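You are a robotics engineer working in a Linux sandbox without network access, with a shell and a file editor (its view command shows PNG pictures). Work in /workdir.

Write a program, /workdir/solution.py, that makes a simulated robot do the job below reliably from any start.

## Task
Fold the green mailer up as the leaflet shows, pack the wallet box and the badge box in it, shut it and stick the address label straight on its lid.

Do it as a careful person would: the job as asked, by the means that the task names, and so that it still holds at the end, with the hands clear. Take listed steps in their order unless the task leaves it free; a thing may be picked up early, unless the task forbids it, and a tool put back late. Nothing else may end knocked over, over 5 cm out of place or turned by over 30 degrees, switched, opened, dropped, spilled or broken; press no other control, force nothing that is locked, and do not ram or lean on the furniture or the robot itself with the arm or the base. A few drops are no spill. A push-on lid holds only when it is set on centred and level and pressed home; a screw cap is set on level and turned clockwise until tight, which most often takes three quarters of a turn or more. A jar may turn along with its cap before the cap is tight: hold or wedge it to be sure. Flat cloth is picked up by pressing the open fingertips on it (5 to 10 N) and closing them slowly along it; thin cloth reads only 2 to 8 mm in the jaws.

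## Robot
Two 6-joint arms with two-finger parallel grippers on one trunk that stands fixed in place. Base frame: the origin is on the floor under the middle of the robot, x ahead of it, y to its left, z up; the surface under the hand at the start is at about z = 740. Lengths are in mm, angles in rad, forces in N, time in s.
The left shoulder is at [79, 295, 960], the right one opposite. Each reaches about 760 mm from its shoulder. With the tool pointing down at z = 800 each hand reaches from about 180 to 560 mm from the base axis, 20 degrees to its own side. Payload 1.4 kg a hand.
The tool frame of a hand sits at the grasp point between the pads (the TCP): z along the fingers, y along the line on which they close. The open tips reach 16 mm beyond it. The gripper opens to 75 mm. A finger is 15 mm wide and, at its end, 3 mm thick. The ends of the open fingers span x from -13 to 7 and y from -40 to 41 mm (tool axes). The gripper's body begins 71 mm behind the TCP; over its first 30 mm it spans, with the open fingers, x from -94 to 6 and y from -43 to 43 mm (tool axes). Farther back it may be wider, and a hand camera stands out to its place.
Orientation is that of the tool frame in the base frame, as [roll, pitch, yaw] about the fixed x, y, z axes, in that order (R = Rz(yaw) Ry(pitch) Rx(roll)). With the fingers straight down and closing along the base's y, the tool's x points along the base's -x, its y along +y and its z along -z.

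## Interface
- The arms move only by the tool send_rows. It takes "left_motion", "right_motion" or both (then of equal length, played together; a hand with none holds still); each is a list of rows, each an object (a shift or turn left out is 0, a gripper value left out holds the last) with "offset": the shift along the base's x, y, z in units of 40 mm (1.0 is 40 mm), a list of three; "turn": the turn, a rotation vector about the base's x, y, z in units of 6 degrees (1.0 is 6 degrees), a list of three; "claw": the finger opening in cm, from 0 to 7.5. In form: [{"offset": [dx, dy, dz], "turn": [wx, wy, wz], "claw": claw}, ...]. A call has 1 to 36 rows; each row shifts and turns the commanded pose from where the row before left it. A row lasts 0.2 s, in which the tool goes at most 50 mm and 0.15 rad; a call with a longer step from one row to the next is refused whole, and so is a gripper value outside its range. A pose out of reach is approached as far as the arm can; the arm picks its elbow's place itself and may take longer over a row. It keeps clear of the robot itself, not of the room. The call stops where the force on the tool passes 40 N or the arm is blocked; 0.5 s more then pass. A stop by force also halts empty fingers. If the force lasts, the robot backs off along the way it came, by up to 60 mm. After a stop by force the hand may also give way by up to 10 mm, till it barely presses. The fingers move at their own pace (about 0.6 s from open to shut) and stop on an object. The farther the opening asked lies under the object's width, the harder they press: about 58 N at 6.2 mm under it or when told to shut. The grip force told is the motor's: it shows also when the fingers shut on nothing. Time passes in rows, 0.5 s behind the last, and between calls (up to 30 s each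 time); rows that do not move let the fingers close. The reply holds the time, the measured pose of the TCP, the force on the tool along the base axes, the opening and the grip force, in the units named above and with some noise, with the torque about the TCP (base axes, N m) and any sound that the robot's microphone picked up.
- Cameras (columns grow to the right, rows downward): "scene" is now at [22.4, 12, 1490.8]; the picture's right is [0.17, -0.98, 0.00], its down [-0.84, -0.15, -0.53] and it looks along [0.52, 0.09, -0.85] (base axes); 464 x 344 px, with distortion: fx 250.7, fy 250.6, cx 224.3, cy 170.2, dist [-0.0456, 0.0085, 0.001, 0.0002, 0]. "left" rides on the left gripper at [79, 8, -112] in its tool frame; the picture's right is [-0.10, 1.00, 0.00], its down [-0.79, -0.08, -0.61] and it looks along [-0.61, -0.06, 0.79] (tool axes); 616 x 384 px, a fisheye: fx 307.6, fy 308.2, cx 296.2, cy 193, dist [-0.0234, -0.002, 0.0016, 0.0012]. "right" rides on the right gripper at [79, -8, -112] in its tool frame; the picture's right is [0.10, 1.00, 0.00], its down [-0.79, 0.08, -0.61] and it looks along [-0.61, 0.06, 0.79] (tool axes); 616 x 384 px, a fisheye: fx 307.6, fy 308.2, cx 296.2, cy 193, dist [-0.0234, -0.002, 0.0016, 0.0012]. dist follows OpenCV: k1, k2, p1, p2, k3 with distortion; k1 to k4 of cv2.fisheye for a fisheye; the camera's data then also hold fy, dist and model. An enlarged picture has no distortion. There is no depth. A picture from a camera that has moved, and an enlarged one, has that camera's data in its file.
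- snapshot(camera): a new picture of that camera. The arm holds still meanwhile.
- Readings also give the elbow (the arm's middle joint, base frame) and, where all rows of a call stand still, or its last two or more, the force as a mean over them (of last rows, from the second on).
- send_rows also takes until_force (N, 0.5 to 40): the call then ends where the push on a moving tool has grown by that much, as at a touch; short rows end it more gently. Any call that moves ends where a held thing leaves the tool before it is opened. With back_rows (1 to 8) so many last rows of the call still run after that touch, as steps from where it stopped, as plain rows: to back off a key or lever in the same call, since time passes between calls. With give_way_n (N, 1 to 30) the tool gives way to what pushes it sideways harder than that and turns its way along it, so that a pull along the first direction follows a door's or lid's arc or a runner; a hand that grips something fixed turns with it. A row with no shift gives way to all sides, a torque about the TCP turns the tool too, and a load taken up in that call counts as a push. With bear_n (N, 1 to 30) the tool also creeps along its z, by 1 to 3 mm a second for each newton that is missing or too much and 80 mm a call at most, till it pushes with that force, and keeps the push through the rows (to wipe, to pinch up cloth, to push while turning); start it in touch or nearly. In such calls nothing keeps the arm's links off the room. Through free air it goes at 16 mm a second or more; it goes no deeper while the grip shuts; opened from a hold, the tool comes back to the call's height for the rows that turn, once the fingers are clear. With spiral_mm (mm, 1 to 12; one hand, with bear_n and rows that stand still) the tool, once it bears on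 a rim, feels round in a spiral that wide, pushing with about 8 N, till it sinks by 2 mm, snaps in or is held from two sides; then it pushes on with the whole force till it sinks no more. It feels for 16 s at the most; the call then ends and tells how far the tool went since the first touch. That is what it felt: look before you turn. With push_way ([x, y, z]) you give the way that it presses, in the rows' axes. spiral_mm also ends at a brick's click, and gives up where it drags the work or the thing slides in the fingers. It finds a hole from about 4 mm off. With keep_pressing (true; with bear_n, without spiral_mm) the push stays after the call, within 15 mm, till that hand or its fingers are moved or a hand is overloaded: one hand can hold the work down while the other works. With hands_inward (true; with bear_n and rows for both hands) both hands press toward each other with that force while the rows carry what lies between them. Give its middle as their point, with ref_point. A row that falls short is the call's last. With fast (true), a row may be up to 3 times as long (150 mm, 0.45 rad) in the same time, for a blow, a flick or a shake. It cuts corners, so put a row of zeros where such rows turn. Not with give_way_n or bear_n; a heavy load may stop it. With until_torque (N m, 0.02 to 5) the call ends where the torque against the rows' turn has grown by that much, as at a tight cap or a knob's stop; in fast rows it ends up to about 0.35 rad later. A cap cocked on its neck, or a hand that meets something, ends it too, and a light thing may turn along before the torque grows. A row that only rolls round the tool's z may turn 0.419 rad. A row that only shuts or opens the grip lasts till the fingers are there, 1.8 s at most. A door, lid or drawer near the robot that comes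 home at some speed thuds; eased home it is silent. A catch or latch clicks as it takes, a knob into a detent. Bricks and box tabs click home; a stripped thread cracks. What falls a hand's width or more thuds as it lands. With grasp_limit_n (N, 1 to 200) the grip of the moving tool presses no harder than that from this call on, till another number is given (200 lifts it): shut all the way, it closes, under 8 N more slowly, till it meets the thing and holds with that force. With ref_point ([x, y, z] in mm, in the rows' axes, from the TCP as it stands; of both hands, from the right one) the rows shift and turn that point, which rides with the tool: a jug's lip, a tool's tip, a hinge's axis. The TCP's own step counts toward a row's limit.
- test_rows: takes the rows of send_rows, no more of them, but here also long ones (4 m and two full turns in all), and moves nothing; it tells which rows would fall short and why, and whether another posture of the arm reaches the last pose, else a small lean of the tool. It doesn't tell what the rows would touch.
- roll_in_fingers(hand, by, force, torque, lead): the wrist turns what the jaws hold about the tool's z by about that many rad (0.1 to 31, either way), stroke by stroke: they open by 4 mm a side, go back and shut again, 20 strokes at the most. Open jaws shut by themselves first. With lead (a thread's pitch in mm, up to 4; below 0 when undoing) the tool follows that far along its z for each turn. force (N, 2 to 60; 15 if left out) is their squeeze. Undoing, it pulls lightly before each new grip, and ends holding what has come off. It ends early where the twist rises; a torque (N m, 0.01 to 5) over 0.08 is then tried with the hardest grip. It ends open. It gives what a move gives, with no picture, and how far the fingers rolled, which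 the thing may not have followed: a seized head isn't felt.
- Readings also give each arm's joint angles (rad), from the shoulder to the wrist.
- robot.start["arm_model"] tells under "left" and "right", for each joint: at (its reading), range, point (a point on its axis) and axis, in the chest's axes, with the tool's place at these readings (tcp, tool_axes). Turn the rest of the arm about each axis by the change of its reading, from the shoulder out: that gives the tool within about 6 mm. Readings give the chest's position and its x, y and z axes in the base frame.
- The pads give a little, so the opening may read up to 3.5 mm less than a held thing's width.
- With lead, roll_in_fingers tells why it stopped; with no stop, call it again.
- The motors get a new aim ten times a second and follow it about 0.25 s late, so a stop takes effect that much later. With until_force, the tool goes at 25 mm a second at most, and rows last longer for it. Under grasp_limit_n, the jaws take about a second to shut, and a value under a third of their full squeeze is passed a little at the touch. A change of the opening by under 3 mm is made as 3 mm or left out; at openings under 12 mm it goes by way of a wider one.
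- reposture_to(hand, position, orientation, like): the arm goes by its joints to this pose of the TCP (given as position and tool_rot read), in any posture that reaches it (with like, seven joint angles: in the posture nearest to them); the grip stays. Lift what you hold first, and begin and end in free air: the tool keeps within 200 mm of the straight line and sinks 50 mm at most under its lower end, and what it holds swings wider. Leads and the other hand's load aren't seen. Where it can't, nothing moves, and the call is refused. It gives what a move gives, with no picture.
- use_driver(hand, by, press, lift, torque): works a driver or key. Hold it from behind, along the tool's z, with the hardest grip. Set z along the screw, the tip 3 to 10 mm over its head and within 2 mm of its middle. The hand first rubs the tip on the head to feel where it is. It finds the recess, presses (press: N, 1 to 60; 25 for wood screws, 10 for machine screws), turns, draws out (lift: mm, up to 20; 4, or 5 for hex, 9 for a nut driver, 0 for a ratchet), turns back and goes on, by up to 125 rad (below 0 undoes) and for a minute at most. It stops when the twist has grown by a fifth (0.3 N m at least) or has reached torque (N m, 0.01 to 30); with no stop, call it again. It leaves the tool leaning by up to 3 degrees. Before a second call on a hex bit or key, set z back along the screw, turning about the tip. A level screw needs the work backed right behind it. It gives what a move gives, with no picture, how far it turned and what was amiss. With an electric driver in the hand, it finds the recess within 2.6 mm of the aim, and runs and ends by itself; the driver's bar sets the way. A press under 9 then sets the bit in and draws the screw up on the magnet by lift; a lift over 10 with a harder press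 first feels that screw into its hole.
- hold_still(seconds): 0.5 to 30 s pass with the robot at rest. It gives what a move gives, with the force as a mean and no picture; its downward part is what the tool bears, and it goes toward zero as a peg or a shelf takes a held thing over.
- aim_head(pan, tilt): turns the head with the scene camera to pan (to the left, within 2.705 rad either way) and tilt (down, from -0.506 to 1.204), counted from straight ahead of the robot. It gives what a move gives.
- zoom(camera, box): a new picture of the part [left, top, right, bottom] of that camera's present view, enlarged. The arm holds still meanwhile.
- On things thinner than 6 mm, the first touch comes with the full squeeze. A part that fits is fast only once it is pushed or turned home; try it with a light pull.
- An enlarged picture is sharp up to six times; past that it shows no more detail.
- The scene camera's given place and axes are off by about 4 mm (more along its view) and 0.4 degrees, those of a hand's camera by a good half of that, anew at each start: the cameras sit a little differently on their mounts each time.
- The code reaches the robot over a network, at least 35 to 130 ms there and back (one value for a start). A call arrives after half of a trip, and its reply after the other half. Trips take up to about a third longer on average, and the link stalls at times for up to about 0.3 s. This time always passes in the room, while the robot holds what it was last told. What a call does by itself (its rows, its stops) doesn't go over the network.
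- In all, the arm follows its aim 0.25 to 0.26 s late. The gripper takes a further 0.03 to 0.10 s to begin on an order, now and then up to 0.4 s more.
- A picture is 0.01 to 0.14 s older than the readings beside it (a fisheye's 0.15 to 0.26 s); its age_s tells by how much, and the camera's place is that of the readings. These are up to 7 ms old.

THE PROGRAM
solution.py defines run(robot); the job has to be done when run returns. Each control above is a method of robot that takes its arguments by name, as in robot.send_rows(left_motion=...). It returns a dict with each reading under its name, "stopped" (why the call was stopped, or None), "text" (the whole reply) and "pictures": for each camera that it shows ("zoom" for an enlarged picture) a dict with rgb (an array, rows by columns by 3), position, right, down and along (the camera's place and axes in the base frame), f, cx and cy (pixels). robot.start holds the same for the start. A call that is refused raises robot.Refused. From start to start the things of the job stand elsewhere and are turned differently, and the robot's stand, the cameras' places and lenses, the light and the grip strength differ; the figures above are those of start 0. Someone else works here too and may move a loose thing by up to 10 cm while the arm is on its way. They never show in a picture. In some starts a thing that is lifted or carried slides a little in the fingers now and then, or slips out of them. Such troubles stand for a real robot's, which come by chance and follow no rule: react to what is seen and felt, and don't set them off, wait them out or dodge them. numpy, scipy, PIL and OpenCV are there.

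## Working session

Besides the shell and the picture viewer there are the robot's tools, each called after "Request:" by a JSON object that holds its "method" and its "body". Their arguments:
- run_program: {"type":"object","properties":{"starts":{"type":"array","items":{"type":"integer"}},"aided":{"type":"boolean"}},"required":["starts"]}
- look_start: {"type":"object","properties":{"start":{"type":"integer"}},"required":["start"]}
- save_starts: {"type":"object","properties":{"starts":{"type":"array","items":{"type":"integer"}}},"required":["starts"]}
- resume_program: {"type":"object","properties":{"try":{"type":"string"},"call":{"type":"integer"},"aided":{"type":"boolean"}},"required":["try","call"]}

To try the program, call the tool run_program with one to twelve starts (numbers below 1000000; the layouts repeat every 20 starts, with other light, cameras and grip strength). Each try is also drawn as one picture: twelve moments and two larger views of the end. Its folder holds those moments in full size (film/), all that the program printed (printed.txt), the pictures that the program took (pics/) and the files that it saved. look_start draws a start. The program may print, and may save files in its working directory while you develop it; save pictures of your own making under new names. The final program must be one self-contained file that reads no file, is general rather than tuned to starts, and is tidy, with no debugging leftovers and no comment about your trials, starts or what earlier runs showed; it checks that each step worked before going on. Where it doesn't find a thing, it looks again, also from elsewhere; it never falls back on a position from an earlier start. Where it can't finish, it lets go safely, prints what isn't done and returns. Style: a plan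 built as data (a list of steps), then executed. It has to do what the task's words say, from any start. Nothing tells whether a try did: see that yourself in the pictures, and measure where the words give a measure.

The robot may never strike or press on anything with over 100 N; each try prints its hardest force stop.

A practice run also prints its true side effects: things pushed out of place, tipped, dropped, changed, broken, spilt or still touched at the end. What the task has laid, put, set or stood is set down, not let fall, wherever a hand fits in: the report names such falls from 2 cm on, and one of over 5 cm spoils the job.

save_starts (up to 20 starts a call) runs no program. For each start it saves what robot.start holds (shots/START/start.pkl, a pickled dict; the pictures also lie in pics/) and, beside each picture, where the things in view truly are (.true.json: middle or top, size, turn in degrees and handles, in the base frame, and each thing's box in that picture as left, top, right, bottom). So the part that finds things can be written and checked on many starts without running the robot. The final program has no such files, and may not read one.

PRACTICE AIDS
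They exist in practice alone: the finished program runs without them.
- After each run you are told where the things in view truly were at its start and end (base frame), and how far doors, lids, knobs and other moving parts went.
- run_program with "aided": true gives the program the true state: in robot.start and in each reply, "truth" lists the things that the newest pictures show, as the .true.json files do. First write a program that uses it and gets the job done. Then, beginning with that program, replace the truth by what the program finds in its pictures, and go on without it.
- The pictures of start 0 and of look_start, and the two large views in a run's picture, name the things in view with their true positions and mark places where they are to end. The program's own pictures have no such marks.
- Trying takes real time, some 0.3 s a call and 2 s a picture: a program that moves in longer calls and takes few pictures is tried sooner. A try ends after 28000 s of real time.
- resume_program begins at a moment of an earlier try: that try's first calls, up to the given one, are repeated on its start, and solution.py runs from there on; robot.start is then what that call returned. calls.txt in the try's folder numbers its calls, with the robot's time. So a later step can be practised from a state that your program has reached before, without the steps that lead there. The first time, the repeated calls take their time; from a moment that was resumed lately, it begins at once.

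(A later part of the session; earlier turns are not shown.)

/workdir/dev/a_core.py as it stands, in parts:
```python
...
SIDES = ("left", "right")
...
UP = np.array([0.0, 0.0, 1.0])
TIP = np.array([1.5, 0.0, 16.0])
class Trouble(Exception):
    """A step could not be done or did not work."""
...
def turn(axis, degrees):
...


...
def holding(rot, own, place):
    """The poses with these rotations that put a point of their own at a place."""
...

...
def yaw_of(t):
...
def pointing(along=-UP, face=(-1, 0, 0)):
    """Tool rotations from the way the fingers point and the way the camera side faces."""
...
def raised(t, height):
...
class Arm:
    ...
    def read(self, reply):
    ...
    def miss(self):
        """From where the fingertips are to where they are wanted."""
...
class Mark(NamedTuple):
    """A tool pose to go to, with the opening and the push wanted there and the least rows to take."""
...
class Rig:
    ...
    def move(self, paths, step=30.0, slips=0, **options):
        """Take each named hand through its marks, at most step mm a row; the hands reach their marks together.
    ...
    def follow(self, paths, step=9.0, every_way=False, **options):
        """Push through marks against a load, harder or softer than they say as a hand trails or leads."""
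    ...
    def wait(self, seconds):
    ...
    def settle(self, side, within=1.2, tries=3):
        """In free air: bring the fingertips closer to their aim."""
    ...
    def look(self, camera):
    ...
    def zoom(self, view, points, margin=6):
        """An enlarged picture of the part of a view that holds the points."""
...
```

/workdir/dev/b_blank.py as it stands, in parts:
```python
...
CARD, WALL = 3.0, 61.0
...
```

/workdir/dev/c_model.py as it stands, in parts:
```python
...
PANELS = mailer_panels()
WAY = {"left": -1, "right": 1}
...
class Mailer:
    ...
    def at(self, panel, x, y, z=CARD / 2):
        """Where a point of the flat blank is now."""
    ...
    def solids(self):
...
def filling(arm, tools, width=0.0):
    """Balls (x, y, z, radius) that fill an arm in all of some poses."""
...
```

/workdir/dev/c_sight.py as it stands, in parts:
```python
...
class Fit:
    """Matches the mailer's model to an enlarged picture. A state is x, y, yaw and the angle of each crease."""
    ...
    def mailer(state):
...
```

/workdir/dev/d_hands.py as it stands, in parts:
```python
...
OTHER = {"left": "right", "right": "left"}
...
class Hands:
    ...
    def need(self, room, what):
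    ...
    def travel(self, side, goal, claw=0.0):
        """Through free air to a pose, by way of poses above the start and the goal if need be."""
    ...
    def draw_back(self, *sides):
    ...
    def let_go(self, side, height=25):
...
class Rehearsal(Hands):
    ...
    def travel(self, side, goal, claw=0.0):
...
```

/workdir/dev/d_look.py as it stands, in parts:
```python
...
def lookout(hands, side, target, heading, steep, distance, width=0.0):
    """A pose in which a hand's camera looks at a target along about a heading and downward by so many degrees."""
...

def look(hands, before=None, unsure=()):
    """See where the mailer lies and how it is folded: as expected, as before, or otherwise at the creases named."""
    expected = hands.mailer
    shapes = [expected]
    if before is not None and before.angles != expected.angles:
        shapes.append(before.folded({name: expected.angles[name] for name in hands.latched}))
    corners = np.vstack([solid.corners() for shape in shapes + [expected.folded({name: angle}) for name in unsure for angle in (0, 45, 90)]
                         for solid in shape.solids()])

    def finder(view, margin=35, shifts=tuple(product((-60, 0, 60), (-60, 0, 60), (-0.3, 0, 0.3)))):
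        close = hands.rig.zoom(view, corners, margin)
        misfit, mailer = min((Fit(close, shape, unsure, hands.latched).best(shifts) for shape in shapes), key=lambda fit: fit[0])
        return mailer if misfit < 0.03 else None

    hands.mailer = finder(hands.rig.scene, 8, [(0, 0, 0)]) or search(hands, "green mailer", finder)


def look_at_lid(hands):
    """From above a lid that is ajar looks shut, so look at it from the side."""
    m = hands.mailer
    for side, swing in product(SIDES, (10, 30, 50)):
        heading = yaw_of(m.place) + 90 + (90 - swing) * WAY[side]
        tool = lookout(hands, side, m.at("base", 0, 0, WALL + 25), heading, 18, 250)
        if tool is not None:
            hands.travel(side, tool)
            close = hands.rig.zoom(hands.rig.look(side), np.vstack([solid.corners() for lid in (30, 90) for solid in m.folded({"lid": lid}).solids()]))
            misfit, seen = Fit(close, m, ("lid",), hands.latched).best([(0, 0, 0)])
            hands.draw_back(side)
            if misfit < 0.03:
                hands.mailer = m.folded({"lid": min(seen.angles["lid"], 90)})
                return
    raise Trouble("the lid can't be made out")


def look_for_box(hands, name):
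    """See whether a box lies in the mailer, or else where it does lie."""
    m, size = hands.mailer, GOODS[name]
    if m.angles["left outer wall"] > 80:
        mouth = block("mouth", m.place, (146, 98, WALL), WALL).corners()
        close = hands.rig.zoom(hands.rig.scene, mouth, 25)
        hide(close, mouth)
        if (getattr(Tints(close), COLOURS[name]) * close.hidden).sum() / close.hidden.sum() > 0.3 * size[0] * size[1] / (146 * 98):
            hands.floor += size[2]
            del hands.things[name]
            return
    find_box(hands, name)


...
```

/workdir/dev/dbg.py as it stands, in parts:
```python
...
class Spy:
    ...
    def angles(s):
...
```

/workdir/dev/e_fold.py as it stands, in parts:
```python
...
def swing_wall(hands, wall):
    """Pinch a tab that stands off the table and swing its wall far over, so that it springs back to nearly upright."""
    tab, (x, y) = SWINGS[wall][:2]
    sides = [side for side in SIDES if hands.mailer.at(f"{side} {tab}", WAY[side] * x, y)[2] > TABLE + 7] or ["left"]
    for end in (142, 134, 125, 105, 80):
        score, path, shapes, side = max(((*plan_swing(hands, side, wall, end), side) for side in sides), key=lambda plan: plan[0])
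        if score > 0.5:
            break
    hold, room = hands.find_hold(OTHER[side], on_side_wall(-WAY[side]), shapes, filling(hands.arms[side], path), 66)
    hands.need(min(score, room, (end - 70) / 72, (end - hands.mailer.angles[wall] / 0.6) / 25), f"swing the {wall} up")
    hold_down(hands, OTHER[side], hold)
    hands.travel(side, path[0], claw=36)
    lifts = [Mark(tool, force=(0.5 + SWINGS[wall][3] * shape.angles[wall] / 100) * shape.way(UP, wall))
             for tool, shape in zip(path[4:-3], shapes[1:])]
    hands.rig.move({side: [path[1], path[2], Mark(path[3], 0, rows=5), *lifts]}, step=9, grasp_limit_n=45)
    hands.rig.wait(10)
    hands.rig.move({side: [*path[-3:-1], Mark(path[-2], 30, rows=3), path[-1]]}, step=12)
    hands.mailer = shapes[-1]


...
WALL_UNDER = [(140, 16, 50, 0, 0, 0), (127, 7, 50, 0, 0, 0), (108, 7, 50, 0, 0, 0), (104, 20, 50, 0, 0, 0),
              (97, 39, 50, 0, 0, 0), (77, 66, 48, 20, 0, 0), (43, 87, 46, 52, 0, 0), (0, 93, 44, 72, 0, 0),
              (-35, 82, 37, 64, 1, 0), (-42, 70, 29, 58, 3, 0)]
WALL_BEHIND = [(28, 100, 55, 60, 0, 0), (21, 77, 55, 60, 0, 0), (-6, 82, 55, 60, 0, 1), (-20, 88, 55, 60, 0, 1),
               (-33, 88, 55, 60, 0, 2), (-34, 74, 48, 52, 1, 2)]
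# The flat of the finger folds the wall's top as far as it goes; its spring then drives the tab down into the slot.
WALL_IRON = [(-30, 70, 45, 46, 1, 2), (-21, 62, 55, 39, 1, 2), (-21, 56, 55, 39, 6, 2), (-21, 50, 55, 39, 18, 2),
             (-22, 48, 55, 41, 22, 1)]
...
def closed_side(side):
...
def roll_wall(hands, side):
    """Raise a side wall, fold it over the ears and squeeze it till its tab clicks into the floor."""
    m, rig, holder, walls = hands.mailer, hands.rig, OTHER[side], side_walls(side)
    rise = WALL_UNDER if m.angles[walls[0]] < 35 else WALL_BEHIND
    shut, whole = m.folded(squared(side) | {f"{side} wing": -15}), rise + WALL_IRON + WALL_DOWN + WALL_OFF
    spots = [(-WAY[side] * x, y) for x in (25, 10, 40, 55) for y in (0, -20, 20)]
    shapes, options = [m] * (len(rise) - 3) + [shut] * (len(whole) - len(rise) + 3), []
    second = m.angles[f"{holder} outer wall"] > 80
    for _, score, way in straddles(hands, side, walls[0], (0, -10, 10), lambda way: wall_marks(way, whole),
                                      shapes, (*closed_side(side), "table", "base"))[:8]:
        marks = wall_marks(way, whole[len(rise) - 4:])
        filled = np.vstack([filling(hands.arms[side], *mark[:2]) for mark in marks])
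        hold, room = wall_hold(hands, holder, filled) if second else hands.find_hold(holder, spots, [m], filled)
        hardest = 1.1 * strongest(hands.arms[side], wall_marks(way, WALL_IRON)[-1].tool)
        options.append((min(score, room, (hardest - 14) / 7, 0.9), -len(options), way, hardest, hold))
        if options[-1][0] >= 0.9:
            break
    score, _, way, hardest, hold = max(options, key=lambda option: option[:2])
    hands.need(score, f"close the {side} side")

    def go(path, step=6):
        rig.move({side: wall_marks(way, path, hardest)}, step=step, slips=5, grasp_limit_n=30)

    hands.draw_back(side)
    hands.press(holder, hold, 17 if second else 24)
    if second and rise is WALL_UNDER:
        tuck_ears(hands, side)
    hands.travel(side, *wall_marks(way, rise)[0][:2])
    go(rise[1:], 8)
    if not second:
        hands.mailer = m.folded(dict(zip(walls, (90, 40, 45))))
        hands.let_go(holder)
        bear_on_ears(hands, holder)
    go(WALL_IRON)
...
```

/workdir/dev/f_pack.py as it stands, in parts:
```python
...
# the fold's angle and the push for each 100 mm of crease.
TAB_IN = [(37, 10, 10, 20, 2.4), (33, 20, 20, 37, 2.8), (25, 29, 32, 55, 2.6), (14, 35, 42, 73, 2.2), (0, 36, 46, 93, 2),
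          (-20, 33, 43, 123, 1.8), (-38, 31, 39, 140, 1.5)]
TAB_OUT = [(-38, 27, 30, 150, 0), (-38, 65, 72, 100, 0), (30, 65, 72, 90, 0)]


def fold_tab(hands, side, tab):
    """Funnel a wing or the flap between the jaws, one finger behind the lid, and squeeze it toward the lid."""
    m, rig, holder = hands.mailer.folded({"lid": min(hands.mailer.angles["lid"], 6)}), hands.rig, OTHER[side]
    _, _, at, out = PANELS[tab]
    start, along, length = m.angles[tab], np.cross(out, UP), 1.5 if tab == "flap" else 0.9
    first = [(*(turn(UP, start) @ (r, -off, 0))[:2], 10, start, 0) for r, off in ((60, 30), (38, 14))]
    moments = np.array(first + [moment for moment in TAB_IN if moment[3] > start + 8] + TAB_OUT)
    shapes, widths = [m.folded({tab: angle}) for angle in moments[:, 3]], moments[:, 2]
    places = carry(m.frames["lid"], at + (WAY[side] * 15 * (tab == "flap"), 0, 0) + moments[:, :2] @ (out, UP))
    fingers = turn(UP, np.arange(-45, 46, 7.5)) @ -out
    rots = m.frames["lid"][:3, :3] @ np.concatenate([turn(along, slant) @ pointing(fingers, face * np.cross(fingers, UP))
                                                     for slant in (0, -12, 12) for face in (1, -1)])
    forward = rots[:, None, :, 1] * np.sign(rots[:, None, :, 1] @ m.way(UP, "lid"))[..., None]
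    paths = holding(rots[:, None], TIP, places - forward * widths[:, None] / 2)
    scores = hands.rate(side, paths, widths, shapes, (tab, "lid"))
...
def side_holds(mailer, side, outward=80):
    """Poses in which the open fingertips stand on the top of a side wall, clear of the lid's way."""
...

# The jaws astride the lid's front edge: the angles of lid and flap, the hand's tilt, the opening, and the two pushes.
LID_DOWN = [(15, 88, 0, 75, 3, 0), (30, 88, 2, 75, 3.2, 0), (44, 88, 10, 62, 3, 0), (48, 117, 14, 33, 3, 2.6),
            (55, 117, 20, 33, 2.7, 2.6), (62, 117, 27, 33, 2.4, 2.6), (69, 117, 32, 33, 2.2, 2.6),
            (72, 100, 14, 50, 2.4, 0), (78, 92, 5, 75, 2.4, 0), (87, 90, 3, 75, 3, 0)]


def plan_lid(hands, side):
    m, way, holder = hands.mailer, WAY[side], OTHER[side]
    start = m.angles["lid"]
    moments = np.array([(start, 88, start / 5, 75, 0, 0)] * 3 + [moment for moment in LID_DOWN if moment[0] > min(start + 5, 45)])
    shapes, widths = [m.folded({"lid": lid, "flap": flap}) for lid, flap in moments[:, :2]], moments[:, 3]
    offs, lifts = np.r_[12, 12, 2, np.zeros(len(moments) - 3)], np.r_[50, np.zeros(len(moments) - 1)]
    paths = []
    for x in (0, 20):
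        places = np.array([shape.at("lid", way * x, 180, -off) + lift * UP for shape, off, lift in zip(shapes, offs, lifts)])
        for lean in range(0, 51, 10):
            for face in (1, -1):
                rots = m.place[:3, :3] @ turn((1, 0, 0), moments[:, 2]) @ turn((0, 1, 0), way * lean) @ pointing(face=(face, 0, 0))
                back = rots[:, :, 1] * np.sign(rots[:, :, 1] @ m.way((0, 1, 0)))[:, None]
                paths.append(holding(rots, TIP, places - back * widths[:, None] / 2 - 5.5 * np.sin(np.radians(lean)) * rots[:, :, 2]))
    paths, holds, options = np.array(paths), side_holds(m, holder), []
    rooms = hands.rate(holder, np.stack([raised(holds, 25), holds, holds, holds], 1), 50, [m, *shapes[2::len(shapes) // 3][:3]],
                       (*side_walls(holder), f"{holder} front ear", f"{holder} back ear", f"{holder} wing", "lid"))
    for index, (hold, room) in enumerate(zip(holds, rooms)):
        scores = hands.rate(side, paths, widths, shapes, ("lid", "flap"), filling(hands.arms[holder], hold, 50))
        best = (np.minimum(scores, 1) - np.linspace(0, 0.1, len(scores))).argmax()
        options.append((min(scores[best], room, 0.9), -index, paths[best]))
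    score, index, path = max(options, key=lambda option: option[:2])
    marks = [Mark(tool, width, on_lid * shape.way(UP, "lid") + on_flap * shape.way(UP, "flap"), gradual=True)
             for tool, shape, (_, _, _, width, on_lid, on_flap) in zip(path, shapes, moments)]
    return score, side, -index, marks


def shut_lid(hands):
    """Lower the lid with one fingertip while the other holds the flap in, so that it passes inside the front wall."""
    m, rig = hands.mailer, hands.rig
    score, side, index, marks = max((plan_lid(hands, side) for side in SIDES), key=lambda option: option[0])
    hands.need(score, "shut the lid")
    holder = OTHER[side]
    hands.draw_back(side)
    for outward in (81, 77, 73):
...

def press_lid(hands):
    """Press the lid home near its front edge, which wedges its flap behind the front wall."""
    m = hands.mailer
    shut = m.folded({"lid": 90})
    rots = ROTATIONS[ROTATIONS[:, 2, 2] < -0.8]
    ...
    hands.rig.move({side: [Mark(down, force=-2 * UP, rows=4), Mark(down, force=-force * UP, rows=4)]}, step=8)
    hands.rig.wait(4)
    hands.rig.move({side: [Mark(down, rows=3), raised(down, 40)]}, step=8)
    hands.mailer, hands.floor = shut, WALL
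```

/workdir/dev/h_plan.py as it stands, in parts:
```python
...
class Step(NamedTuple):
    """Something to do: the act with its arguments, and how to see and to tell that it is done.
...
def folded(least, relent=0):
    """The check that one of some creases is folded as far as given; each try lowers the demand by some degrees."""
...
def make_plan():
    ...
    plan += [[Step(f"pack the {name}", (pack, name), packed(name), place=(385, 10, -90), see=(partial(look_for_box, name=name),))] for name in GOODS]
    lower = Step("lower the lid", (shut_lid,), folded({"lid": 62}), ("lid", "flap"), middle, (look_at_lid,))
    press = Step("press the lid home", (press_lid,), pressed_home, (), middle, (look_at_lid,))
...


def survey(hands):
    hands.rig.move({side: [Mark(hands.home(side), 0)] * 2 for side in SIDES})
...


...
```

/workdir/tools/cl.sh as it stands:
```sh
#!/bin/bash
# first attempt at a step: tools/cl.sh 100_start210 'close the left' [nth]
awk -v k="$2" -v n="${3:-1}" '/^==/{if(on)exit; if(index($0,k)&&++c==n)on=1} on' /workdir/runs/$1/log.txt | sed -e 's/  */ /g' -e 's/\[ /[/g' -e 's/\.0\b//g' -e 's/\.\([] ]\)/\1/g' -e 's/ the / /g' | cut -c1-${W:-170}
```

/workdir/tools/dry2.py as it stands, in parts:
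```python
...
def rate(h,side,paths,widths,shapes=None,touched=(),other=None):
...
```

```bash
cd /workdir && for s in 206 211 214 215 216 218; do echo "# $s"; awk '/^==.*lower the lid/{on=1} on' runs/100_start$s/log.txt | grep -E "^==|^SEEN|^LID|PRINT|DRAG" | sed -e 's/  */ /g' -e 's/\[ /[/g' -e 's/\.0\b//g' -e 's/\.\([] ]\)/\1/g' -e 's/ the / /g' -e 's/ t0 cpu[0-9]*//' -e 's/\[[0-9]*, .*fit/fit/' -e 's/PRINT Trying to//' | cut -c1-90 | head -9 | tr '\n' ';'; echo; done; for s in 206 215; do echo "# $s";  tools/cl.sh 100_start$s 'lower the lid' | grep -v pull | cut -c1-110; done
```

```text
# 206
== 476 lower lid; lower lid: a move was stopped in row 6 (right hand): arm was blocked; commanded pose is n;SEEN L=22? [411 10] -93 fit 19;LID [411 10] -93 fit 20;== 521 lower lid t1786 cpu247; lower lid: a move was stopped in row 6 (right hand): arm was blocked; commanded pose is n;SEEN [409 9] -94 fit 15;LID [409 9] -94 fit 24;== 562 lower lid t1864 cpu253;
# 211
== 492 lower lid;SEEN L=90? [379 -12] -95 fit 22,24;LID L=56(52) F=90(77) [379 -12] -95 fit 28;== 539 lower lid t1859 cpu236;SEEN L=66? F=42? [379 -13] -95 fit 19,19;LID L=75(70) F=42(103) [379 -13] -95 fit 38,20;== 578 press lid home t1962 cpu253;SEEN L=72? F=9? [379 -13] -95 fit 17,22;LID L=90 F=9(90) [379 -13] -95 fit 47,38,41,68,55,25;
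# 214
== 487 lower lid;SEEN L=90? F=90? [398 -5] -105 fit 20,27;LID L=54 [398 -5] -105 fit 15;== 545 lower lid t1787 cpu254;SEEN L=72? F=15? [399 -5] -105 fit 18,16;LID F=15(103) [399 -5] -105 fit 26;== 579 press lid home t1868 cpu267;SEEN [399 -5] -105 fit 15,16;LID L=81(91) F=15(88) [399 -5] -105 fit 25;
# 215
== 471 lower lid;SEEN L=90? RW=90? [361 32] -76 fit 23,35;LID L=53 [361 32] -76 fit 14;== 515 lower lid t1767 cpu240;SEEN L=69? F=18? [361 32] -76 fit 24,20;LID L=76(72) F=18(103) [361 32] -76 fit 39,34,18;== 558 press lid home t1876 cpu264;SEEN L=72? F=6? [361 32] -76 fit 23,22;LID F=6(104) [361 32] -76 fit 37,20;
# 216
== 485 lower lid;SEEN L=90? [411 8] -92 fit 24,43;LID L=75(72) F=90(102) [411 8] -92 fit 20;== 525 press lid home t1814 cpu235;SEEN F=9? [411 8] -92 fit 24,19;LID L=68 F=9(103) [411 8] -92 fit 42,21;== 539 press lid home t1864 cpu249;SEEN L=75? [410 8] -92 fit 18,19;LID L=52(91) F=9(90) [410 8] -92 fit 28;
# 218
== 489 lower lid;SEEN L=52 F=105(92) [336 -48] -73 fit 21,36;LID F=105(92) [336 -48] -73 fit 12;== 544 lower lid t1842 cpu292;SEEN L=69 F=3(103) [336 -47] -74 fit 23,23;LID L=76(72) F=3(103) [336 -47] -74 fit 31,34,15;== 585 press lid home t1947 cpu315;SEEN L=67(71) F=-4(103) [336 -47] -73 fit 25,25;LID L=75(71) F=-4(103) [336 -47] -73 fit 33,31,19;
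# 206
== 476 lower lid t0 cpu242
 need shut lid 0.9
478 bear l -91,-2,57 m4,2,4 f1,1,-15 w50 RLW=88
481 bear l -84,-3,59 m2,3,2 f1,1,-16 w50 LBE=90 LFE=90 LOW=90
483 shut_ r 3,19,128 m0,0,4 f1,0,1 w75 RWT=94
484 follo r 2,-1,129 m1,1,2 f0,-1,-1 w75 BW=91 L=12
485 follo r 2,-13,123 m1,-4,1 f2,-2,0 w75 FW=89 L=22
486 follo r 3,-15,122 m1,-2,1 f2,-3,0 w75 L=24
487 follo r 3,-20,113 m0,-5,-4 f1,-2,-1 w63 L=34 LLW=88 TF=92
 ! 488 ['stopped in row 1 (right hand): held thing left tool; commanded pose is now measured one']
489 move l -84,-2,59 m2,2,2 f0,1,-14 w50 L=28 LBE=89 LFE=89 LLW=87 LOW=89 M=[419,11,741]-91 TF=83
489 move r 1,-20,114 m2,-5,-5 f1,-4,-2 w63 
489 follo r 1,-20,114 m2,-5,-5 f1,-4,-2 w63 
490 follo r 1,-20,114 m3,-4,-4 f1,-5,-3 w63 
491 follo r 1,-21,113 m2,-3,-3 f2,-5,-3 w63 
492 follo r 0,-10,111 m3,-3,-3 f2,-2,-5 w57 L=23 M=[418,11,741]-91 TF=98
493 follo r 1,-11,110 m2,-3,-2 f2,-2,-5 w57 
494 follo r 1,-11,110 m2,-2,-2 f2,-2,-5 w57 
495 follo r 1,-11,110 m2,-3,-2 f2,-2,-5 w57 
496 follo r 1,-14,105 m2,-5,-5 f6,-4,0 w56 L=28 TF=101
497 follo r 1,-14,105 m2,-5,-5 f6,-4,0 w56 
498 follo r 1,-14,105 m2,-5,-5 f6,-4,0 w56 
499 follo r 1,-14,105 m2,-5,-5 f6,-4,0 w56 
500 follo r -1,-14,99 m4,-9,-8 f2,-2,-4 w54 L=32 TF=106
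501 follo r -1,-14,99 m4,-9,-8 f2,-2,-4 w53 LOW=90 TF=107
502 follo r 0,-14,99 m4,-9,-8 f2,-2,-4 w53 
503 follo r 0,-14,99 m4,-9,-8 f2,-2,-4 w53 
504 follo r -1,-16,94 m4,-11,-13 f0,-1,-5 w52 L=36 TF=108
505 follo r -1,-16,94 m4,-11,-13 f0,-1,-5 w52 TF=109
506 follo r -1,-16,94 m4,-11,-13 f0,-1,-5 w52 TF=108
507 follo r -1,-16,94 m4,-11,-12 f0,-1,-5 w52 
 ! 508 ['stopped in row 6 (right hand): arm was blocked; commanded pose is now measured one']
508 follo r 0,2,109 m0,0,0 f0,0,0 w51 BW=91 L=21 LLW=88 LOW=89 M=[420,10,741]-93 TF=112
PRINT Trying to lower lid: a move was stopped in row 6 (right hand): arm was blocked; commanded pose is now me
 ! 509 ['stopped in row 4 (right hand): held thing left tool; commanded pose is now measured one']
509 clear l -79,3,63 m0,0,0 f0,0,0 w72 L=19 LLW=87 M=[417,11,741]-93 TF=114
510 clear r 35,-9,134 m0,-2,0 f2,-1,1 w71 L=18 TF=88
513 clear l -93,3,104 m1,0,3 f-1,0,2 w72 BW=90 FW=89 L=17 TF=87
SEEN L=22? [411 10] -93 [417, 11, 741] -93 fit 19
LID [411 10] -93 [417, 11, 741] -93 fit 20
# 215
== 471 lower lid t0 cpu228
 need shut lid 0.9
473 bear r 91,-4,55 m-4,4,6 f-1,1,-14 w49 RBE=89 RFE=89 RIW=84 RLW=85 ROW=89
476 bear r 84,-5,57 m-2,5,4 f-2,1,-14 w49 
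478 shut_ l -1,15,128 m-2,3,4 f-1,0,2 w75 LWT=94
479 follo l -2,-5,127 m-1,4,4 f-1,-2,1 w75 L=14
480 follo l -2,-3,127 m-1,2,4 f-2,-1,1 w75 L=12
481 follo l -2,-3,128 m-1,2,3 f-2,-1,2 w75 
482 follo l -2,-2,128 m-1,2,3 f-2,-1,2 w75 
483 follo l -2,-7,125 m-1,-10,-2 f-2,-2,1 w75 L=15
484 follo l -2,-9,125 m-1,-9,-1 f-2,-3,1 w75 L=16
485 follo l -2,-16,122 m-1,-1,1 f-2,-3,1 w75 L=23
486 follo l -3,-30,108 m0,6,2 f-1,-1,0 w64 L=42 M=[365,31,741]-76 RLW=88
487 follo l -3,-30,108 m0,5,2 f-2,-1,0 w61 L=43
488 follo l -3,-30,108 m0,5,2 f-2,-1,0 w61 L=42
489 follo l -3,-28,109 m-1,4,1 f-1,0,0 w61 L=41 RLW=87
490 follo l -4,-5,110 m0,-9,-2 f0,0,0 w41 L=31 RLW=86 TF=126
491 follo l -4,-4,110 m1,-9,-2 f-1,-1,-1 w33 L=34 TF=134
492 follo l -3,-7,109 m0,-7,-1 f-1,-2,-1 w33 L=35 TF=133
493 follo l -3,-8,108 m0,-6,-1 f-1,-2,-1 w33 L=36 RLW=87 TF=132
494 follo l -4,-14,101 m0,-5,-1 f-1,-1,-1 w33 L=45 RLW=88 TF=131
495 follo l -4,-16,99 m1,-3,0 f-1,-2,-1 w33 L=47 TF=129
496 follo l -3,-22,91 m0,-1,0 f0,-2,-1 w33 L=55 TF=128
497 follo l -3,-27,81 m0,1,0 f0,-1,-1 w33 L=64 TF=127
498 follo l -7,-60,70 m4,23,11 f-2,-1,1 w50 L=81 LFE=89 TF=97
499 follo l -4,-47,77 m0,10,4 f-1,0,1 w50 L=73 LWT=94 TF=102
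500 follo l 0,-38,84 m-3,1,-3 f0,0,1 w50 L=65 TF=105
501 follo l 0,-36,86 m-4,-1,-4 f-1,0,1 w50 L=63
502 follo l 3,-38,87 m-6,-14,-10 f0,-1,-1 w75 L=58 TF=96
503 follo l -5,-53,75 m2,1,2 f-2,-2,-1 w75 L=75 TF=83
504 follo l -2,-52,70 m-1,-2,-2 f0,-1,-3 w75 FW=90 L=80 TF=75
505 shut_ l -8,-52,62 m5,-2,6 f0,-2,-10 w75 FW=91 L=85 TF=61
507 clear l -37,-50,94 m-4,-4,-2 f-3,-1,3 w75 L=60 LFE=89 TF=75
509 clear r 95,-4,99 m1,0,2 f1,0,1 w50 BW=90 FW=90 L=52 M=[365,32,741]-76 TF=93
SEEN L=90? RW=90? [361 32] -76 [365, 32, 741] -76 fit 23,35
LID L=53 [361 32] -76 [365, 32, 741] -76 fit 14
```

```bash
cd /workdir
for s in 100_start215 100_start218 100_start214 100_start216 100_start211 100_start213 100_start217 099_start103 099_start108; do echo "# $s"; awk '/^==.*press the lid/{on=1} /^==.*(label)/{on=0} on' runs/$s/log.txt | grep -E "^[0-9]+ press_|^LID" | sed -e 's/  */ /g' -e 's/\[ /[/g' -e 's/\.0\b//g' -e 's/\.\([] ]\)/\1/g' -e 's/ \[.*fit.*//' -e 's/ w0//' -e 's/ M=[^ ]*//' | cut -c1-100 | head -6 | tr '\n' ';'; echo; done; grep -c . runs/100_start215/log.txt
```

```text
# 100_start215
LID F=6(104);LID L=76(70) F=6(103);LID F=6(104);LID L=76(69) F=6(104);
# 100_start218
LID L=75(71) F=-4(103);LID L=63(70) F=-5(103);LID L=57(70) F=12(103);LID F=33(103);LID L=54(73) F=33(102);
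# 100_start214
LID L=81(91) F=15(88);LID L=82(91) F=15(88);LID L=78(91) F=27(88);LID L=81(91) F=27(88);
# 100_start216
LID L=68 F=9(103);LID L=52(91) F=9(90);LID L=58 F=12(72);LID L=69 F=12(103);LID L=45(91) F=12(90);LID L=75 F=90(102);
# 100_start211
LID L=90 F=9(90);
# 100_start213
LID;
# 100_start217
LID;
# 099_start103
LID;
# 099_start108
LID;
466
```

```bash
cd /workdir && for s in 100_start215 100_start218 100_start216 100_start213; do echo "# $s"; awk '/^==.*press the lid/{on=1} /^==.*(label)/{on=0} on' runs/$s/log.txt | grep -E "^[0-9]+ (press|trave|clear)|need|DRAG|^SEEN" | sed -e 's/  */ /g' -e 's/\[ /[/g' -e 's/\.0\b//g' -e 's/\.\([] ]\)/\1/g' -e 's/ \[.*fit.*//' -e 's/ w0//' -e 's/ M=[^ ]*//' | cut -c1-100 | head -7 | tr '\n' ';'; echo; done; sed -n 1,25p dev/x_dev.py | grep -n "tag not"; cat dev/c_sight.py | sed -n '/^class Fit/,$p'
```

```text
# 100_start215
 need press the lid home 1;560 press l 0,-26,54 m0,5,10 f1,0,-18 BW=91 L=91 LIW=85 LWT=94 RLW=89 TF=93;562 press l 5,-24,103 m-5,2,1 f0,0,2 L=68 RLW=88 ROW=89 TF=103;SEEN L=72? F=6?; need press the lid home 1;574 press l 1,-23,54 m-1,2,10 f1,0,-18 L=91 LIW=85 RLW=89 TF=93;576 press l 1,-24,100 m-1,3,3 f0,0,2 L=70 LWT=93 RLW=88 TF=103;
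# 100_start218
 need press the lid home 1;587 press l -1,-24,58 m1,3,5 f0,-1,-20 BW=91 L=91 LFE=89 LIW=85 LLW=89 LWT=93 TF=91;589 press l 4,-21,102 m-4,0,1 f0,0,2 L=70 LLW=88 RFE=89 ROW=89 TF=103;SEEN L=67(71) F=-4(103); need press the lid home 1;604 trave l 8,-21,102 m-8,3,0 f0,0,0 ;605 press l 1,-23,58 m-1,1,5 f0,-1,-20 L=91 LIW=85 LLW=89 TF=92;
# 100_start216
 need press the lid home 1;527 press l 3,-26,57 m-3,4,7 f1,0,-20 L=91 RFE=89 RIW=84 RLW=89 RWT=94 TF=90;529 press l 3,-25,99 m-3,3,5 f0,0,2 L=70 RLW=88 TF=103;SEEN F=9?; need press the lid home 1;541 press l 1,-24,57 m-1,3,7 f1,0,-20 L=91 LFE=89 RLW=89 TF=90;543 press l 1,-23,99 m-1,1,5 f0,0,3 RFE=89 RLW=88;
# 100_start213
 need press the lid home 1;592 press l -1,-23,59 m1,1,5 f0,-1,-20 L=91 LFE=89 LIW=85 LLW=89 LWT=93 TF=88;594 press l 0,-23,101 m0,1,3 f0,0,2 RFE=89;SEEN L=90?;
8:    groups=[{s:p[i:i+1] for s,p in paths.items()} for i in range(n)] if FINE[0] and tag not in('travel','press','let_go') else [paths]
13:                if tag not in('travel','let_go','press') or np.linalg.norm(rig.arms[s].miss())>9: brief(rig,s,tag)
class Fit:
    """Matches the mailer's model to an enlarged picture. A state is x, y, yaw and the angle of each crease."""

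    STEPS = np.r_[0.6, 0.6, 0.25, [0.5 if name in ("back wall", "lid") else 1.0 for name in HINGES]]

    def __init__(self, view, expected, unsure, latched):
        tints = Tints(view)
        others = closed(opened(np.clip(2 * (tints.yellow + tints.dark + tints.white), 0, 1), 5), 15)
        self.view, self.seen, self.bare = view, tints.green, 1 - cv2.dilate(others, np.ones((3, 3)))
        self.expected = np.r_[expected.place[:2, 3], yaw_of(expected.place), [expected.angles[name] for name in HINGES]]
        self.spread = np.r_[200, 200, 60, [50 if name in unsure else 4 for name in HINGES]]
        self.loose = [3 + i for i, name in enumerate(HINGES) if name not in latched]
        # The outside of the lid is printed, so only its outline counts once it shows.
        self.grain = 15 if expected.angles["lid"] > 45 else 1
        self.seen = closed(self.seen, self.grain)

    def drawn(self, state):
        green = draw(self.view, self.mailer(state))
        return closed(green, self.grain) if self.grain > 1 else green

    @staticmethod
    def mailer(state):
        return Mailer(flat(*state[:3]), dict(zip(HINGES, state[3:])))

    def misfit(self, state, blur):
        wrong = cv2.GaussianBlur((self.drawn(state) - self.seen) * self.bare, (0, 0), blur)
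        every = max(1, int(blur))
        return wrong[::every, ::every].ravel() * every * 0.45

    def cost(self, state):
        wrong = self.misfit(state, 1.0)
        return wrong @ wrong + 8 * np.log1p(((state - self.expected) / self.spread) ** 2 / 8).sum()

    def refine(self, state, free, blurs):
        state = state.copy()
        for blur in blurs:
            probes = np.diag(self.STEPS * blur)[free]
            jac = np.array([(self.misfit(state + d, blur) - self.misfit(state - d, blur)) / (2 * d.sum()) for d in probes])
            for _ in range(3):
                off = ((state - self.expected) / self.spread)[free]
                pull = 1 / (1 + off**2 / 8) / self.spread[free] ** 2
                change = np.linalg.solve(jac @ jac.T + np.diag(pull + 0.1 / probes.sum(1) ** 2),
                                         -jac @ self.misfit(state, blur) - pull * off * self.spread[free])
                state[free] += change
                state[3:] = state[3:].clip(-5, 145)
        return state

    def sweep(self, state, index):
        """The best state that differs from this one in a single crease."""
        angles = np.r_[state[index], np.arange(0, 125, 3.0)]
        return min((np.r_[state[:index], angle, state[index + 1:]] for angle in angles), key=self.cost)

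    def best(self, shifts):
        """How badly the best state fits, and its mailer; shifts (x, y and rad) tell where to begin."""
        place, unsure = [0, 1, 2], [i for i in self.loose if self.spread[i] > 10]
        guesses = [self.expected + np.r_[x, y, np.degrees(yaw), np.zeros(len(HINGES))] for x, y, yaw in shifts]
        state = min((self.refine(guess, place, (12, 6, 3)) for guess in guesses), key=self.cost)
        for swept in (unsure, unsure, self.loose):
            for index in swept:
                state = self.sweep(state, index)
            state = min(state, self.refine(state, place + self.loose, (3, 1.5)), key=self.cost)
        drawn = self.drawn(state)
        wrong = cv2.GaussianBlur((drawn - self.seen) * self.bare, (0, 0), 1.5) * cv2.dilate(drawn, np.ones((13, 13)))
        return (wrong**2).sum() / ((drawn * self.bare).sum() + 1), self.mailer(state)
```

```bash
cd /workdir
python - <<'EOF'
def sub(path, old, new, n=1):
    s=open(path).read(); assert s.count(old)==1, (path, old[:60], s.count(old)); open(path,'w').write(s.replace(old,new))
F='dev/f_pack.py'
sub(F,'''TAB_IN = [(37, 10, 10, 20, 2.4), (33, 20, 20, 37, 2.8), (25, 29, 32, 55, 2.6), (14, 35, 42, 73, 2.2), (0, 36, 46, 93, 2),
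          (-20, 33, 43, 123, 1.8), (-38, 31, 39, 140, 1.5)]
TAB_OUT = [(-38, 27, 30, 150, 0), (-38, 65, 72, 100, 0), (30, 65, 72, 90, 0)]
''','''# The flap is folded less far, as it is its spring against the front wall that keeps the lid shut.
TAB_IN = [(37, 10, 10, 20, 2.4), (33, 20, 20, 37, 2.8), (25, 29, 32, 55, 2.6), (14, 35, 42, 73, 2.2), (0, 36, 46, 93, 2)]
WING_HOME = [(-20, 33, 43, 123, 1.8), (-38, 31, 39, 140, 1.5), (-38, 27, 30, 150, 0), (-38, 65, 72, 100, 0), (30, 65, 72, 90, 0)]
FLAP_HOME = [(-14, 35, 45, 113, 1.8), (-16, 34, 42, 116, 1), (-16, 65, 72, 90, 0), (45, 65, 72, 70, 0)]
''')
sub(F,'if moment[3] > start + 8] + TAB_OUT)','if moment[3] > start + 8]\n                       + (FLAP_HOME if tab == "flap" else WING_HOME))')
s=open(F).read()
i=s.index("# The jaws astride the lid's front edge"); j=s.index('def press_lid(')
s=s[:i]+'''# The jaws astride the lid's front edge: the angles of lid and flap, the hand's tilt, the opening, and the two pushes.
LID_OVER = [(15, 75, 0, 75, 1.5, 0), (30, 75, 0, 75, 2, 0), (45, 75, 0, 75, 2.3, 0), (60, 75, -5, 75, 2.5, 0),
            (72, 65, -5, 75, 3, 0), (84, 55, -5, 75, 3.5, 0), (66, 65, -5, 75, 0, 0), (48, 75, -5, 75, 0, 0)]
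LID_IN = [(52, 90, 5, 56, 1, 1), (54, 117, 18, 35, 2.4, 2.4), (58, 117, 23, 35, 2.6, 2.4), (63, 117, 28, 35, 2.6, 2.4),
          (69, 117, 32, 35, 2.6, 2.4), (74, 100, 16, 50, 2.6, 0), (80, 92, 5, 75, 3, 0), (87, 90, 3, 75, 3, 0)]


def plan_lid(hands, side, moments):
    m, way, holder = hands.mailer, WAY[side], OTHER[side]
    moments = np.array([(m.angles["lid"], m.angles["flap"], 0, 75, 0, 0)] * 3 + moments)
    shapes, widths = [m.folded({"lid": lid, "flap": flap}) for lid, flap in moments[:, :2]], moments[:, 3]
    offs, lifts = np.r_[8, 8, 2, np.zeros(len(moments) - 3)], np.r_[50, np.zeros(len(moments) - 1)]
    paths = []
    for x in (0, 20):
        places = np.array([shape.at("lid", way * x, 180, -off) + lift * UP for shape, off, lift in zip(shapes, offs, lifts)])
        for lean in range(0, 51, 10):
            for face in (1, -1):
                rots = m.place[:3, :3] @ turn((1, 0, 0), moments[:, 2]) @ turn((0, 1, 0), way * lean) @ pointing(face=(face, 0, 0))
                back = rots[:, :, 1] * np.sign(rots[:, :, 1] @ m.way((0, 1, 0)))[:, None]
                paths.append(holding(rots, TIP, places - back * widths[:, None] / 2 - 5.5 * np.sin(np.radians(lean)) * rots[:, :, 2]))
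    paths, holds, options = np.array(paths), side_holds(m, holder), []
    rooms = hands.rate(holder, np.stack([raised(holds, 25), holds, holds, holds], 1), 50, [m, *shapes[2::len(shapes) // 3][:3]],
                       (*closed_side(holder), f"{holder} wing", "lid"))
    for index, (hold, room) in enumerate(zip(holds, rooms)):
        scores = hands.rate(side, paths, widths, shapes, ("lid", "flap"), filling(hands.arms[holder], hold, 50))
        best = (np.minimum(scores, 1) - np.linspace(0, 0.1, len(scores))).argmax()
        options.append((min(scores[best], room, 0.9), -index, paths[best]))
    score, index, path = max(options, key=lambda option: option[:2])
    marks = [Mark(tool, width, on_lid * shape.way(UP, "lid") + on_flap * shape.way(UP, "flap"), gradual=True)
             for tool, shape, (_, _, _, width, on_lid, on_flap) in zip(path, shapes, moments)]
    return score, side, -index, marks


def astride_lid(hands, moments):
    """Hold the mailer by a side wall and set the other hand astride the lid's edge. Gives that hand and its marks."""
    score, side, index, marks = max((plan_lid(hands, side, moments) for side in SIDES), key=lambda option: option[0])
    hands.need(score, "lower the lid")
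    holder = OTHER[side]
    hands.draw_back(side)
    for outward in (78, 74, 70):
        hands.press(holder, Mark(side_holds(hands.mailer, holder, outward)[index], 50), 15)
        if hands.arms[holder].miss()[2] < 4:
            break
        hands.let_go(holder, 45)
    hands.travel(side, marks[0].tool, 75)
    hands.rig.settle(side, 2.5, 2)
    hands.rig.move({side: marks[1:3]}, step=10)
    return side, marks[3:]


def bend_lid(hands):
    """Bend the lid down with its flap outside the front wall, so that it comes to rest with the flap just above that."""
    m = hands.mailer
    side, marks = astride_lid(hands, [moment for moment in LID_OVER if moment[0] > min(m.angles["lid"] + 5, 47)])
    hands.rig.move({side: marks[:-2]}, step=8)
    hands.rig.wait(10)
    hands.rig.move({side: [*marks[-2:], raised(marks[-1].tool, 50)]}, step=10)
    hands.mailer = m.folded({"lid": 51, "left wing": 89, "right wing": 89})


def tuck_lid(hands):
    """Lower the lid with one fingertip while the other holds the flap in, so that it passes inside the front wall."""
    side, marks = astride_lid(hands, LID_IN)
    hands.rig.move({side: marks[:2]}, step=5, slips=2, grasp_limit_n=12)
    hands.rig.follow({side: marks[1:-3]}, every_way=True, slips=2)
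    hands.rig.move({side: [*marks[-3:], marks[-1]._replace(force=-14 * UP, rows=6)]}, step=6, slips=2)
    hands.rig.wait(10)
    hands.mailer = hands.mailer.folded({"lid": 80, "flap": 95})


'''+s[j:]
open(F,'w').write(s)
sub(F,'''    hands.rig.wait(4)
    hands.rig.move({side: [Mark(down, rows=3), raised(down, 40)]}, step=8)
    hands.mailer, hands.floor = shut, WALL''','''    hands.rig.wait(10)
    hands.rig.move({side: [Mark(down, rows=10), Mark(raised(down, 10), rows=10), raised(down, 40)]}, step=8)
    hands.mailer, hands.floor = shut, WALL''')
sub(F,'shut = m.folded({"lid": 90})','shut = m.folded({"lid": 90, "flap": 90})')

L='dev/d_look.py'
sub(L,'''def look(hands, before=None, unsure=()):''','''def fixed_creases(hands, shape):
    """The creases that needn't be looked at: the latched ones, and those that a lowered lid hides."""
    return hands.latched | ({"flap", "left wing", "right wing"} if shape.angles["lid"] > 45 else set())


def look(hands, before=None, unsure=()):''')
sub(L,'''        misfit, mailer = min((Fit(close, shape, unsure, hands.latched).best(shifts) for shape in shapes), key=lambda fit: fit[0])
        return mailer if misfit < 0.03 else None
''','''        misfit, mailer = min((Fit(close, shape, unsure, fixed_creases(hands, shape)).best(shifts) for shape in shapes),
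                             key=lambda fit: fit[0])
        return mailer if misfit < (0.06 if mailer.angles["lid"] > 45 and len(shifts) > 1 else 0.03) else None
''')
s=open(L).read()
i=s.index('def look_at_lid('); j=s.index('def look_for_box(')
s=s[:i]+'''def look_at_lid(hands):
    """From above a lid that is ajar looks shut, so look at it from the side."""
    m, fits = hands.mailer, []
    shapes = [m.folded({"lid": lid, "flap": flap}) for lid, flap in ((50, min(m.angles["flap"], 80)), (80, 95))]
    corners = np.vstack([solid.corners() for lid in (30, 90) for solid in m.folded({"lid": lid}).solids()])
    for swing, side in product((10, 30, 50), SIDES):
        heading = yaw_of(m.place) + 90 + (90 - swing) * WAY[side]
        tool = lookout(hands, side, m.at("base", 0, 0, WALL + 25), heading, 18, 250)
        if tool is not None:
            hands.travel(side, tool)
            close = hands.rig.zoom(hands.rig.look(side), corners)
            fits += [Fit(close, shape, ("lid",), set(PANELS) - {"lid"}).best([(0, 0, 0)]) for shape in shapes]
            hands.draw_back(side)
            misfit, seen = min(fits, key=lambda fit: fit[0])
            if misfit < 0.02 + 0.005 * len(fits):
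                lid = min(seen.angles["lid"], 90)
                hands.mailer = m.folded({"lid": lid, "flap": shapes[int(lid > 61)].angles["flap"]})
                return
    raise Trouble("the lid can't be made out")


'''+s[j:]
open(L,'w').write(s)

H='dev/h_plan.py'
s=open(H).read()
i=s.index('    lower = Step('); j=s.index('def survey(')
s=s[:i]+'''    bend = Step("bend the lid down", (bend_lid,), folded({"lid": 45}, 2), ("lid",), middle, (look_at_lid,))
    tuck = Step("tuck the flap in", (tuck_lid,), folded({"lid": 62}), ("lid",), middle, (look_at_lid,))
    press = Step("press the lid home", (press_lid,), pressed_home, ("lid",), middle, (look_at_lid,))
    lay = Step("lay the label on the lid", (lay_label,), label_on_lid, ("lid",), middle, (look_for_label,))
    smooth = Step("smooth the label down", (smooth_label,), None, ("lid",), middle, (look_for_label, look_at_lid))
    tabs = [Step(f"fold the {tab}", (fold_tab, side, tab), folded({tab: least, "lid": 40}, 3), (tab, "lid"), middle)
            for side, tab, least in (("right", "flap", 62), ("left", "left wing", 82), ("right", "right wing", 82))]
    return plan + [[*tabs, bend, tuck, press], [lay, smooth, bend, tuck, press._replace(done=folded({"lid": 86}))]]


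'''+s[j:]
open(H,'w').write(s)

E='dev/e_fold.py'
sub(E,'''              (97, 39, 50, 0, 0, 0), (77, 66, 48, 20, 0, 0), (43, 87, 46, 52, 0, 0), (0, 93, 44, 72, 0, 0),
              (-35, 82, 37, 64, 1, 0), (-42, 70, 29, 58, 3, 0)]
''','''              (97, 39, 50, 0, 0, 0), (72, 56, 48, 20, 0, 0), (40, 72, 46, 44, 0, 0.5), (10, 76, 46, 50, 0, 1.5)]
# A push just above the wall's top, so that it is this that folds, and not the inner wall.
WALL_OVER = [(-3, 75, 46, 50, 0, 3), (-10, 73, 46, 48, 2, 4), (-15, 69, 48, 44, 4.5, 3.5), (-18, 65, 50, 42, 6, 2),
             (-22, 70, 48, 42, 1, 0)]
''')
sub(E,'WALL_IRON = [(-30, 70, 45, 46, 1, 2), (-21, 62, 55, 39, 1, 2),','WALL_IRON = [(-24, 68, 48, 42, 1, 2), (-21, 62, 55, 39, 3, 2),')
sub(E,'''    rise = WALL_UNDER if m.angles[walls[0]] < 35 else WALL_BEHIND
''','''    flat_yet = m.angles[walls[0]] < 35
    rise = (WALL_UNDER if flat_yet else WALL_BEHIND) + WALL_OVER
''')
sub(E,'if second and rise is WALL_UNDER:','if second and flat_yet:')
sub(E,'''WALL_BEHIND = [(28, 100, 55, 60, 0, 0), (21, 77, 55, 60, 0, 0), (-6, 82, 55, 60, 0, 1), (-20, 88, 55, 60, 0, 1),
               (-33, 88, 55, 60, 0, 2), (-34, 74, 48, 52, 1, 2)]''','''WALL_BEHIND = [(75, 85, 48, 20, 0, 0), (62, 44, 48, 20, 0, 0), (38, 56, 48, 30, 0, 0.5), (12, 67, 46, 44, 0, 1.5)]''')
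sub(E,'[m] * (len(rise) - 3) + [shut] * (len(whole) - len(rise) + 3)','[m] * (len(rise) - 6) + [shut] * (len(whole) - len(rise) + 6)')
sub(E,'whole[len(rise) - 4:]','whole[len(rise) - 7:]')
EOF
grep -n "213" /dev/null; grep -E "^SEEN" runs/100_start213/log.txt | tail -2 | grep -o "fit.*"; sed -n '/^def roll_wall/,$p' dev/e_fold.py | tail -22; cat dev/e43.py | head -40
```

```text
fit 26,26
fit 35,34,35,31,61,38

    def go(path, step=6):
        rig.move({side: wall_marks(way, path, hardest)}, step=step, slips=5, grasp_limit_n=30)

    hands.draw_back(side)
    hands.press(holder, hold, 17 if second else 24)
    if second and flat_yet:
        tuck_ears(hands, side)
    hands.travel(side, *wall_marks(way, rise)[0][:2])
    go(rise[1:], 8)
    if not second:
        hands.mailer = m.folded(dict(zip(walls, (90, 40, 45))))
        hands.let_go(holder)
        bear_on_ears(hands, holder)
    go(WALL_IRON)
    for _ in range(3):
        if "click" in rig.heard:
            break
        rig.wait(9)
        go(WALL_DOWN + 2 * WALL_AGAIN + WALL_UP + WALL_IRON)
    go(WALL_OFF, 10)
    hands.mailer = hands.mailer.folded(dict(zip(walls, (55, 50, 65))))
_wm=wall_marks
WAYS=[]
def wall_marks(way,path,*a):
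    WAYS[:]=[way,path]; return _wm(way,path,*a)
_mv=Rig.move
def mv(rig,paths,*a,**k):
    if sys._getframe(1).f_code.co_name!='go': return _mv(rig,paths,*a,**k)
    (side,marks),=paths.items(); way,path=WAYS
    cuts=[i+1 for i,p in enumerate(path) if p in CUTS or i==len(path)-1]
    for i,j in zip([0]+cuts,cuts):
        _mv(rig,{side:marks[i:j]},*a,**k); tell(HANDS[0],side,way,path[j-1])
Rig.move=mv
CUTS=[]
def tell(h,side,way,tag):
    a=h.arms[side]; T=a.tool(); p=carry(T,TIP+(0,way.inner*a.width/2,0))-way.foot; R=h.rig.robot; f=a.push()
    an=[R.truth[n]['now'] for n in side_walls(side)]; c=np.radians(np.cumsum(an)); L=np.array([59.2,6.8,59.7])
    g=lambda n:'%.0f'%R.truth[n]['now'] if R.truth[n]['call']==R.calls else '?'
    log('T',str(tag).replace(' ','')[:22],'in %.0f,%.0f'%(p@way.out,p[2]-5.5*abs(T[2,0])),'w%.1f'%a.width,'f%.0f,%.0f'%(-f[2],-f@way.out),
        *[g(n) for n in side_walls(side)],'tab %.1f,%.1f'%(L@np.cos(c),1.5+L@np.sin(c)) if c[2]>4.4 else '',g('front wall'),bw(R))
def run(robot):
    exec(open('/workdir/dev/variant.txt').read(),globals())
    go(robot,CK,STOPAT)

def bw(R):
    M=R.truth['green mailer']; F=inv(flat(*M['centre'][:2],M['yaw'],M['centre'][2]-1))
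    for n in ('back wall','lid','tuck flap','left lid wing','right lid wing'):
        t=R.truth.get(n)
        if t and t['call']==R.calls:
            p=carry(F,t['centre']); return '%.0f'%(t['now'] if n=='back wall' else np.degrees(np.arctan2(p[2]-1.5,p[1]-51.5)))+n[0]
    return '?'
_boe=bear_on_ears
def bear_on_ears(h,side):
    if type(h) is not Hands: return _boe(h,side)
    FINE[0]=True; _b=brief
    def b(rig,s,tag): _b(rig,s,tag); log('T  ears',rig.robot.truth['front wall']['now'],bw(rig.robot),'w%.0f'%rig.arms[s].width,rig.robot.truth['green mailer']['centre'],carry(inv(h.mailer.place),rig.arms[s].tip()).round())
    globals()['brief']=b
    try: _boe(h,side)
    finally: FINE[0]=False; globals()['brief']=_b
```

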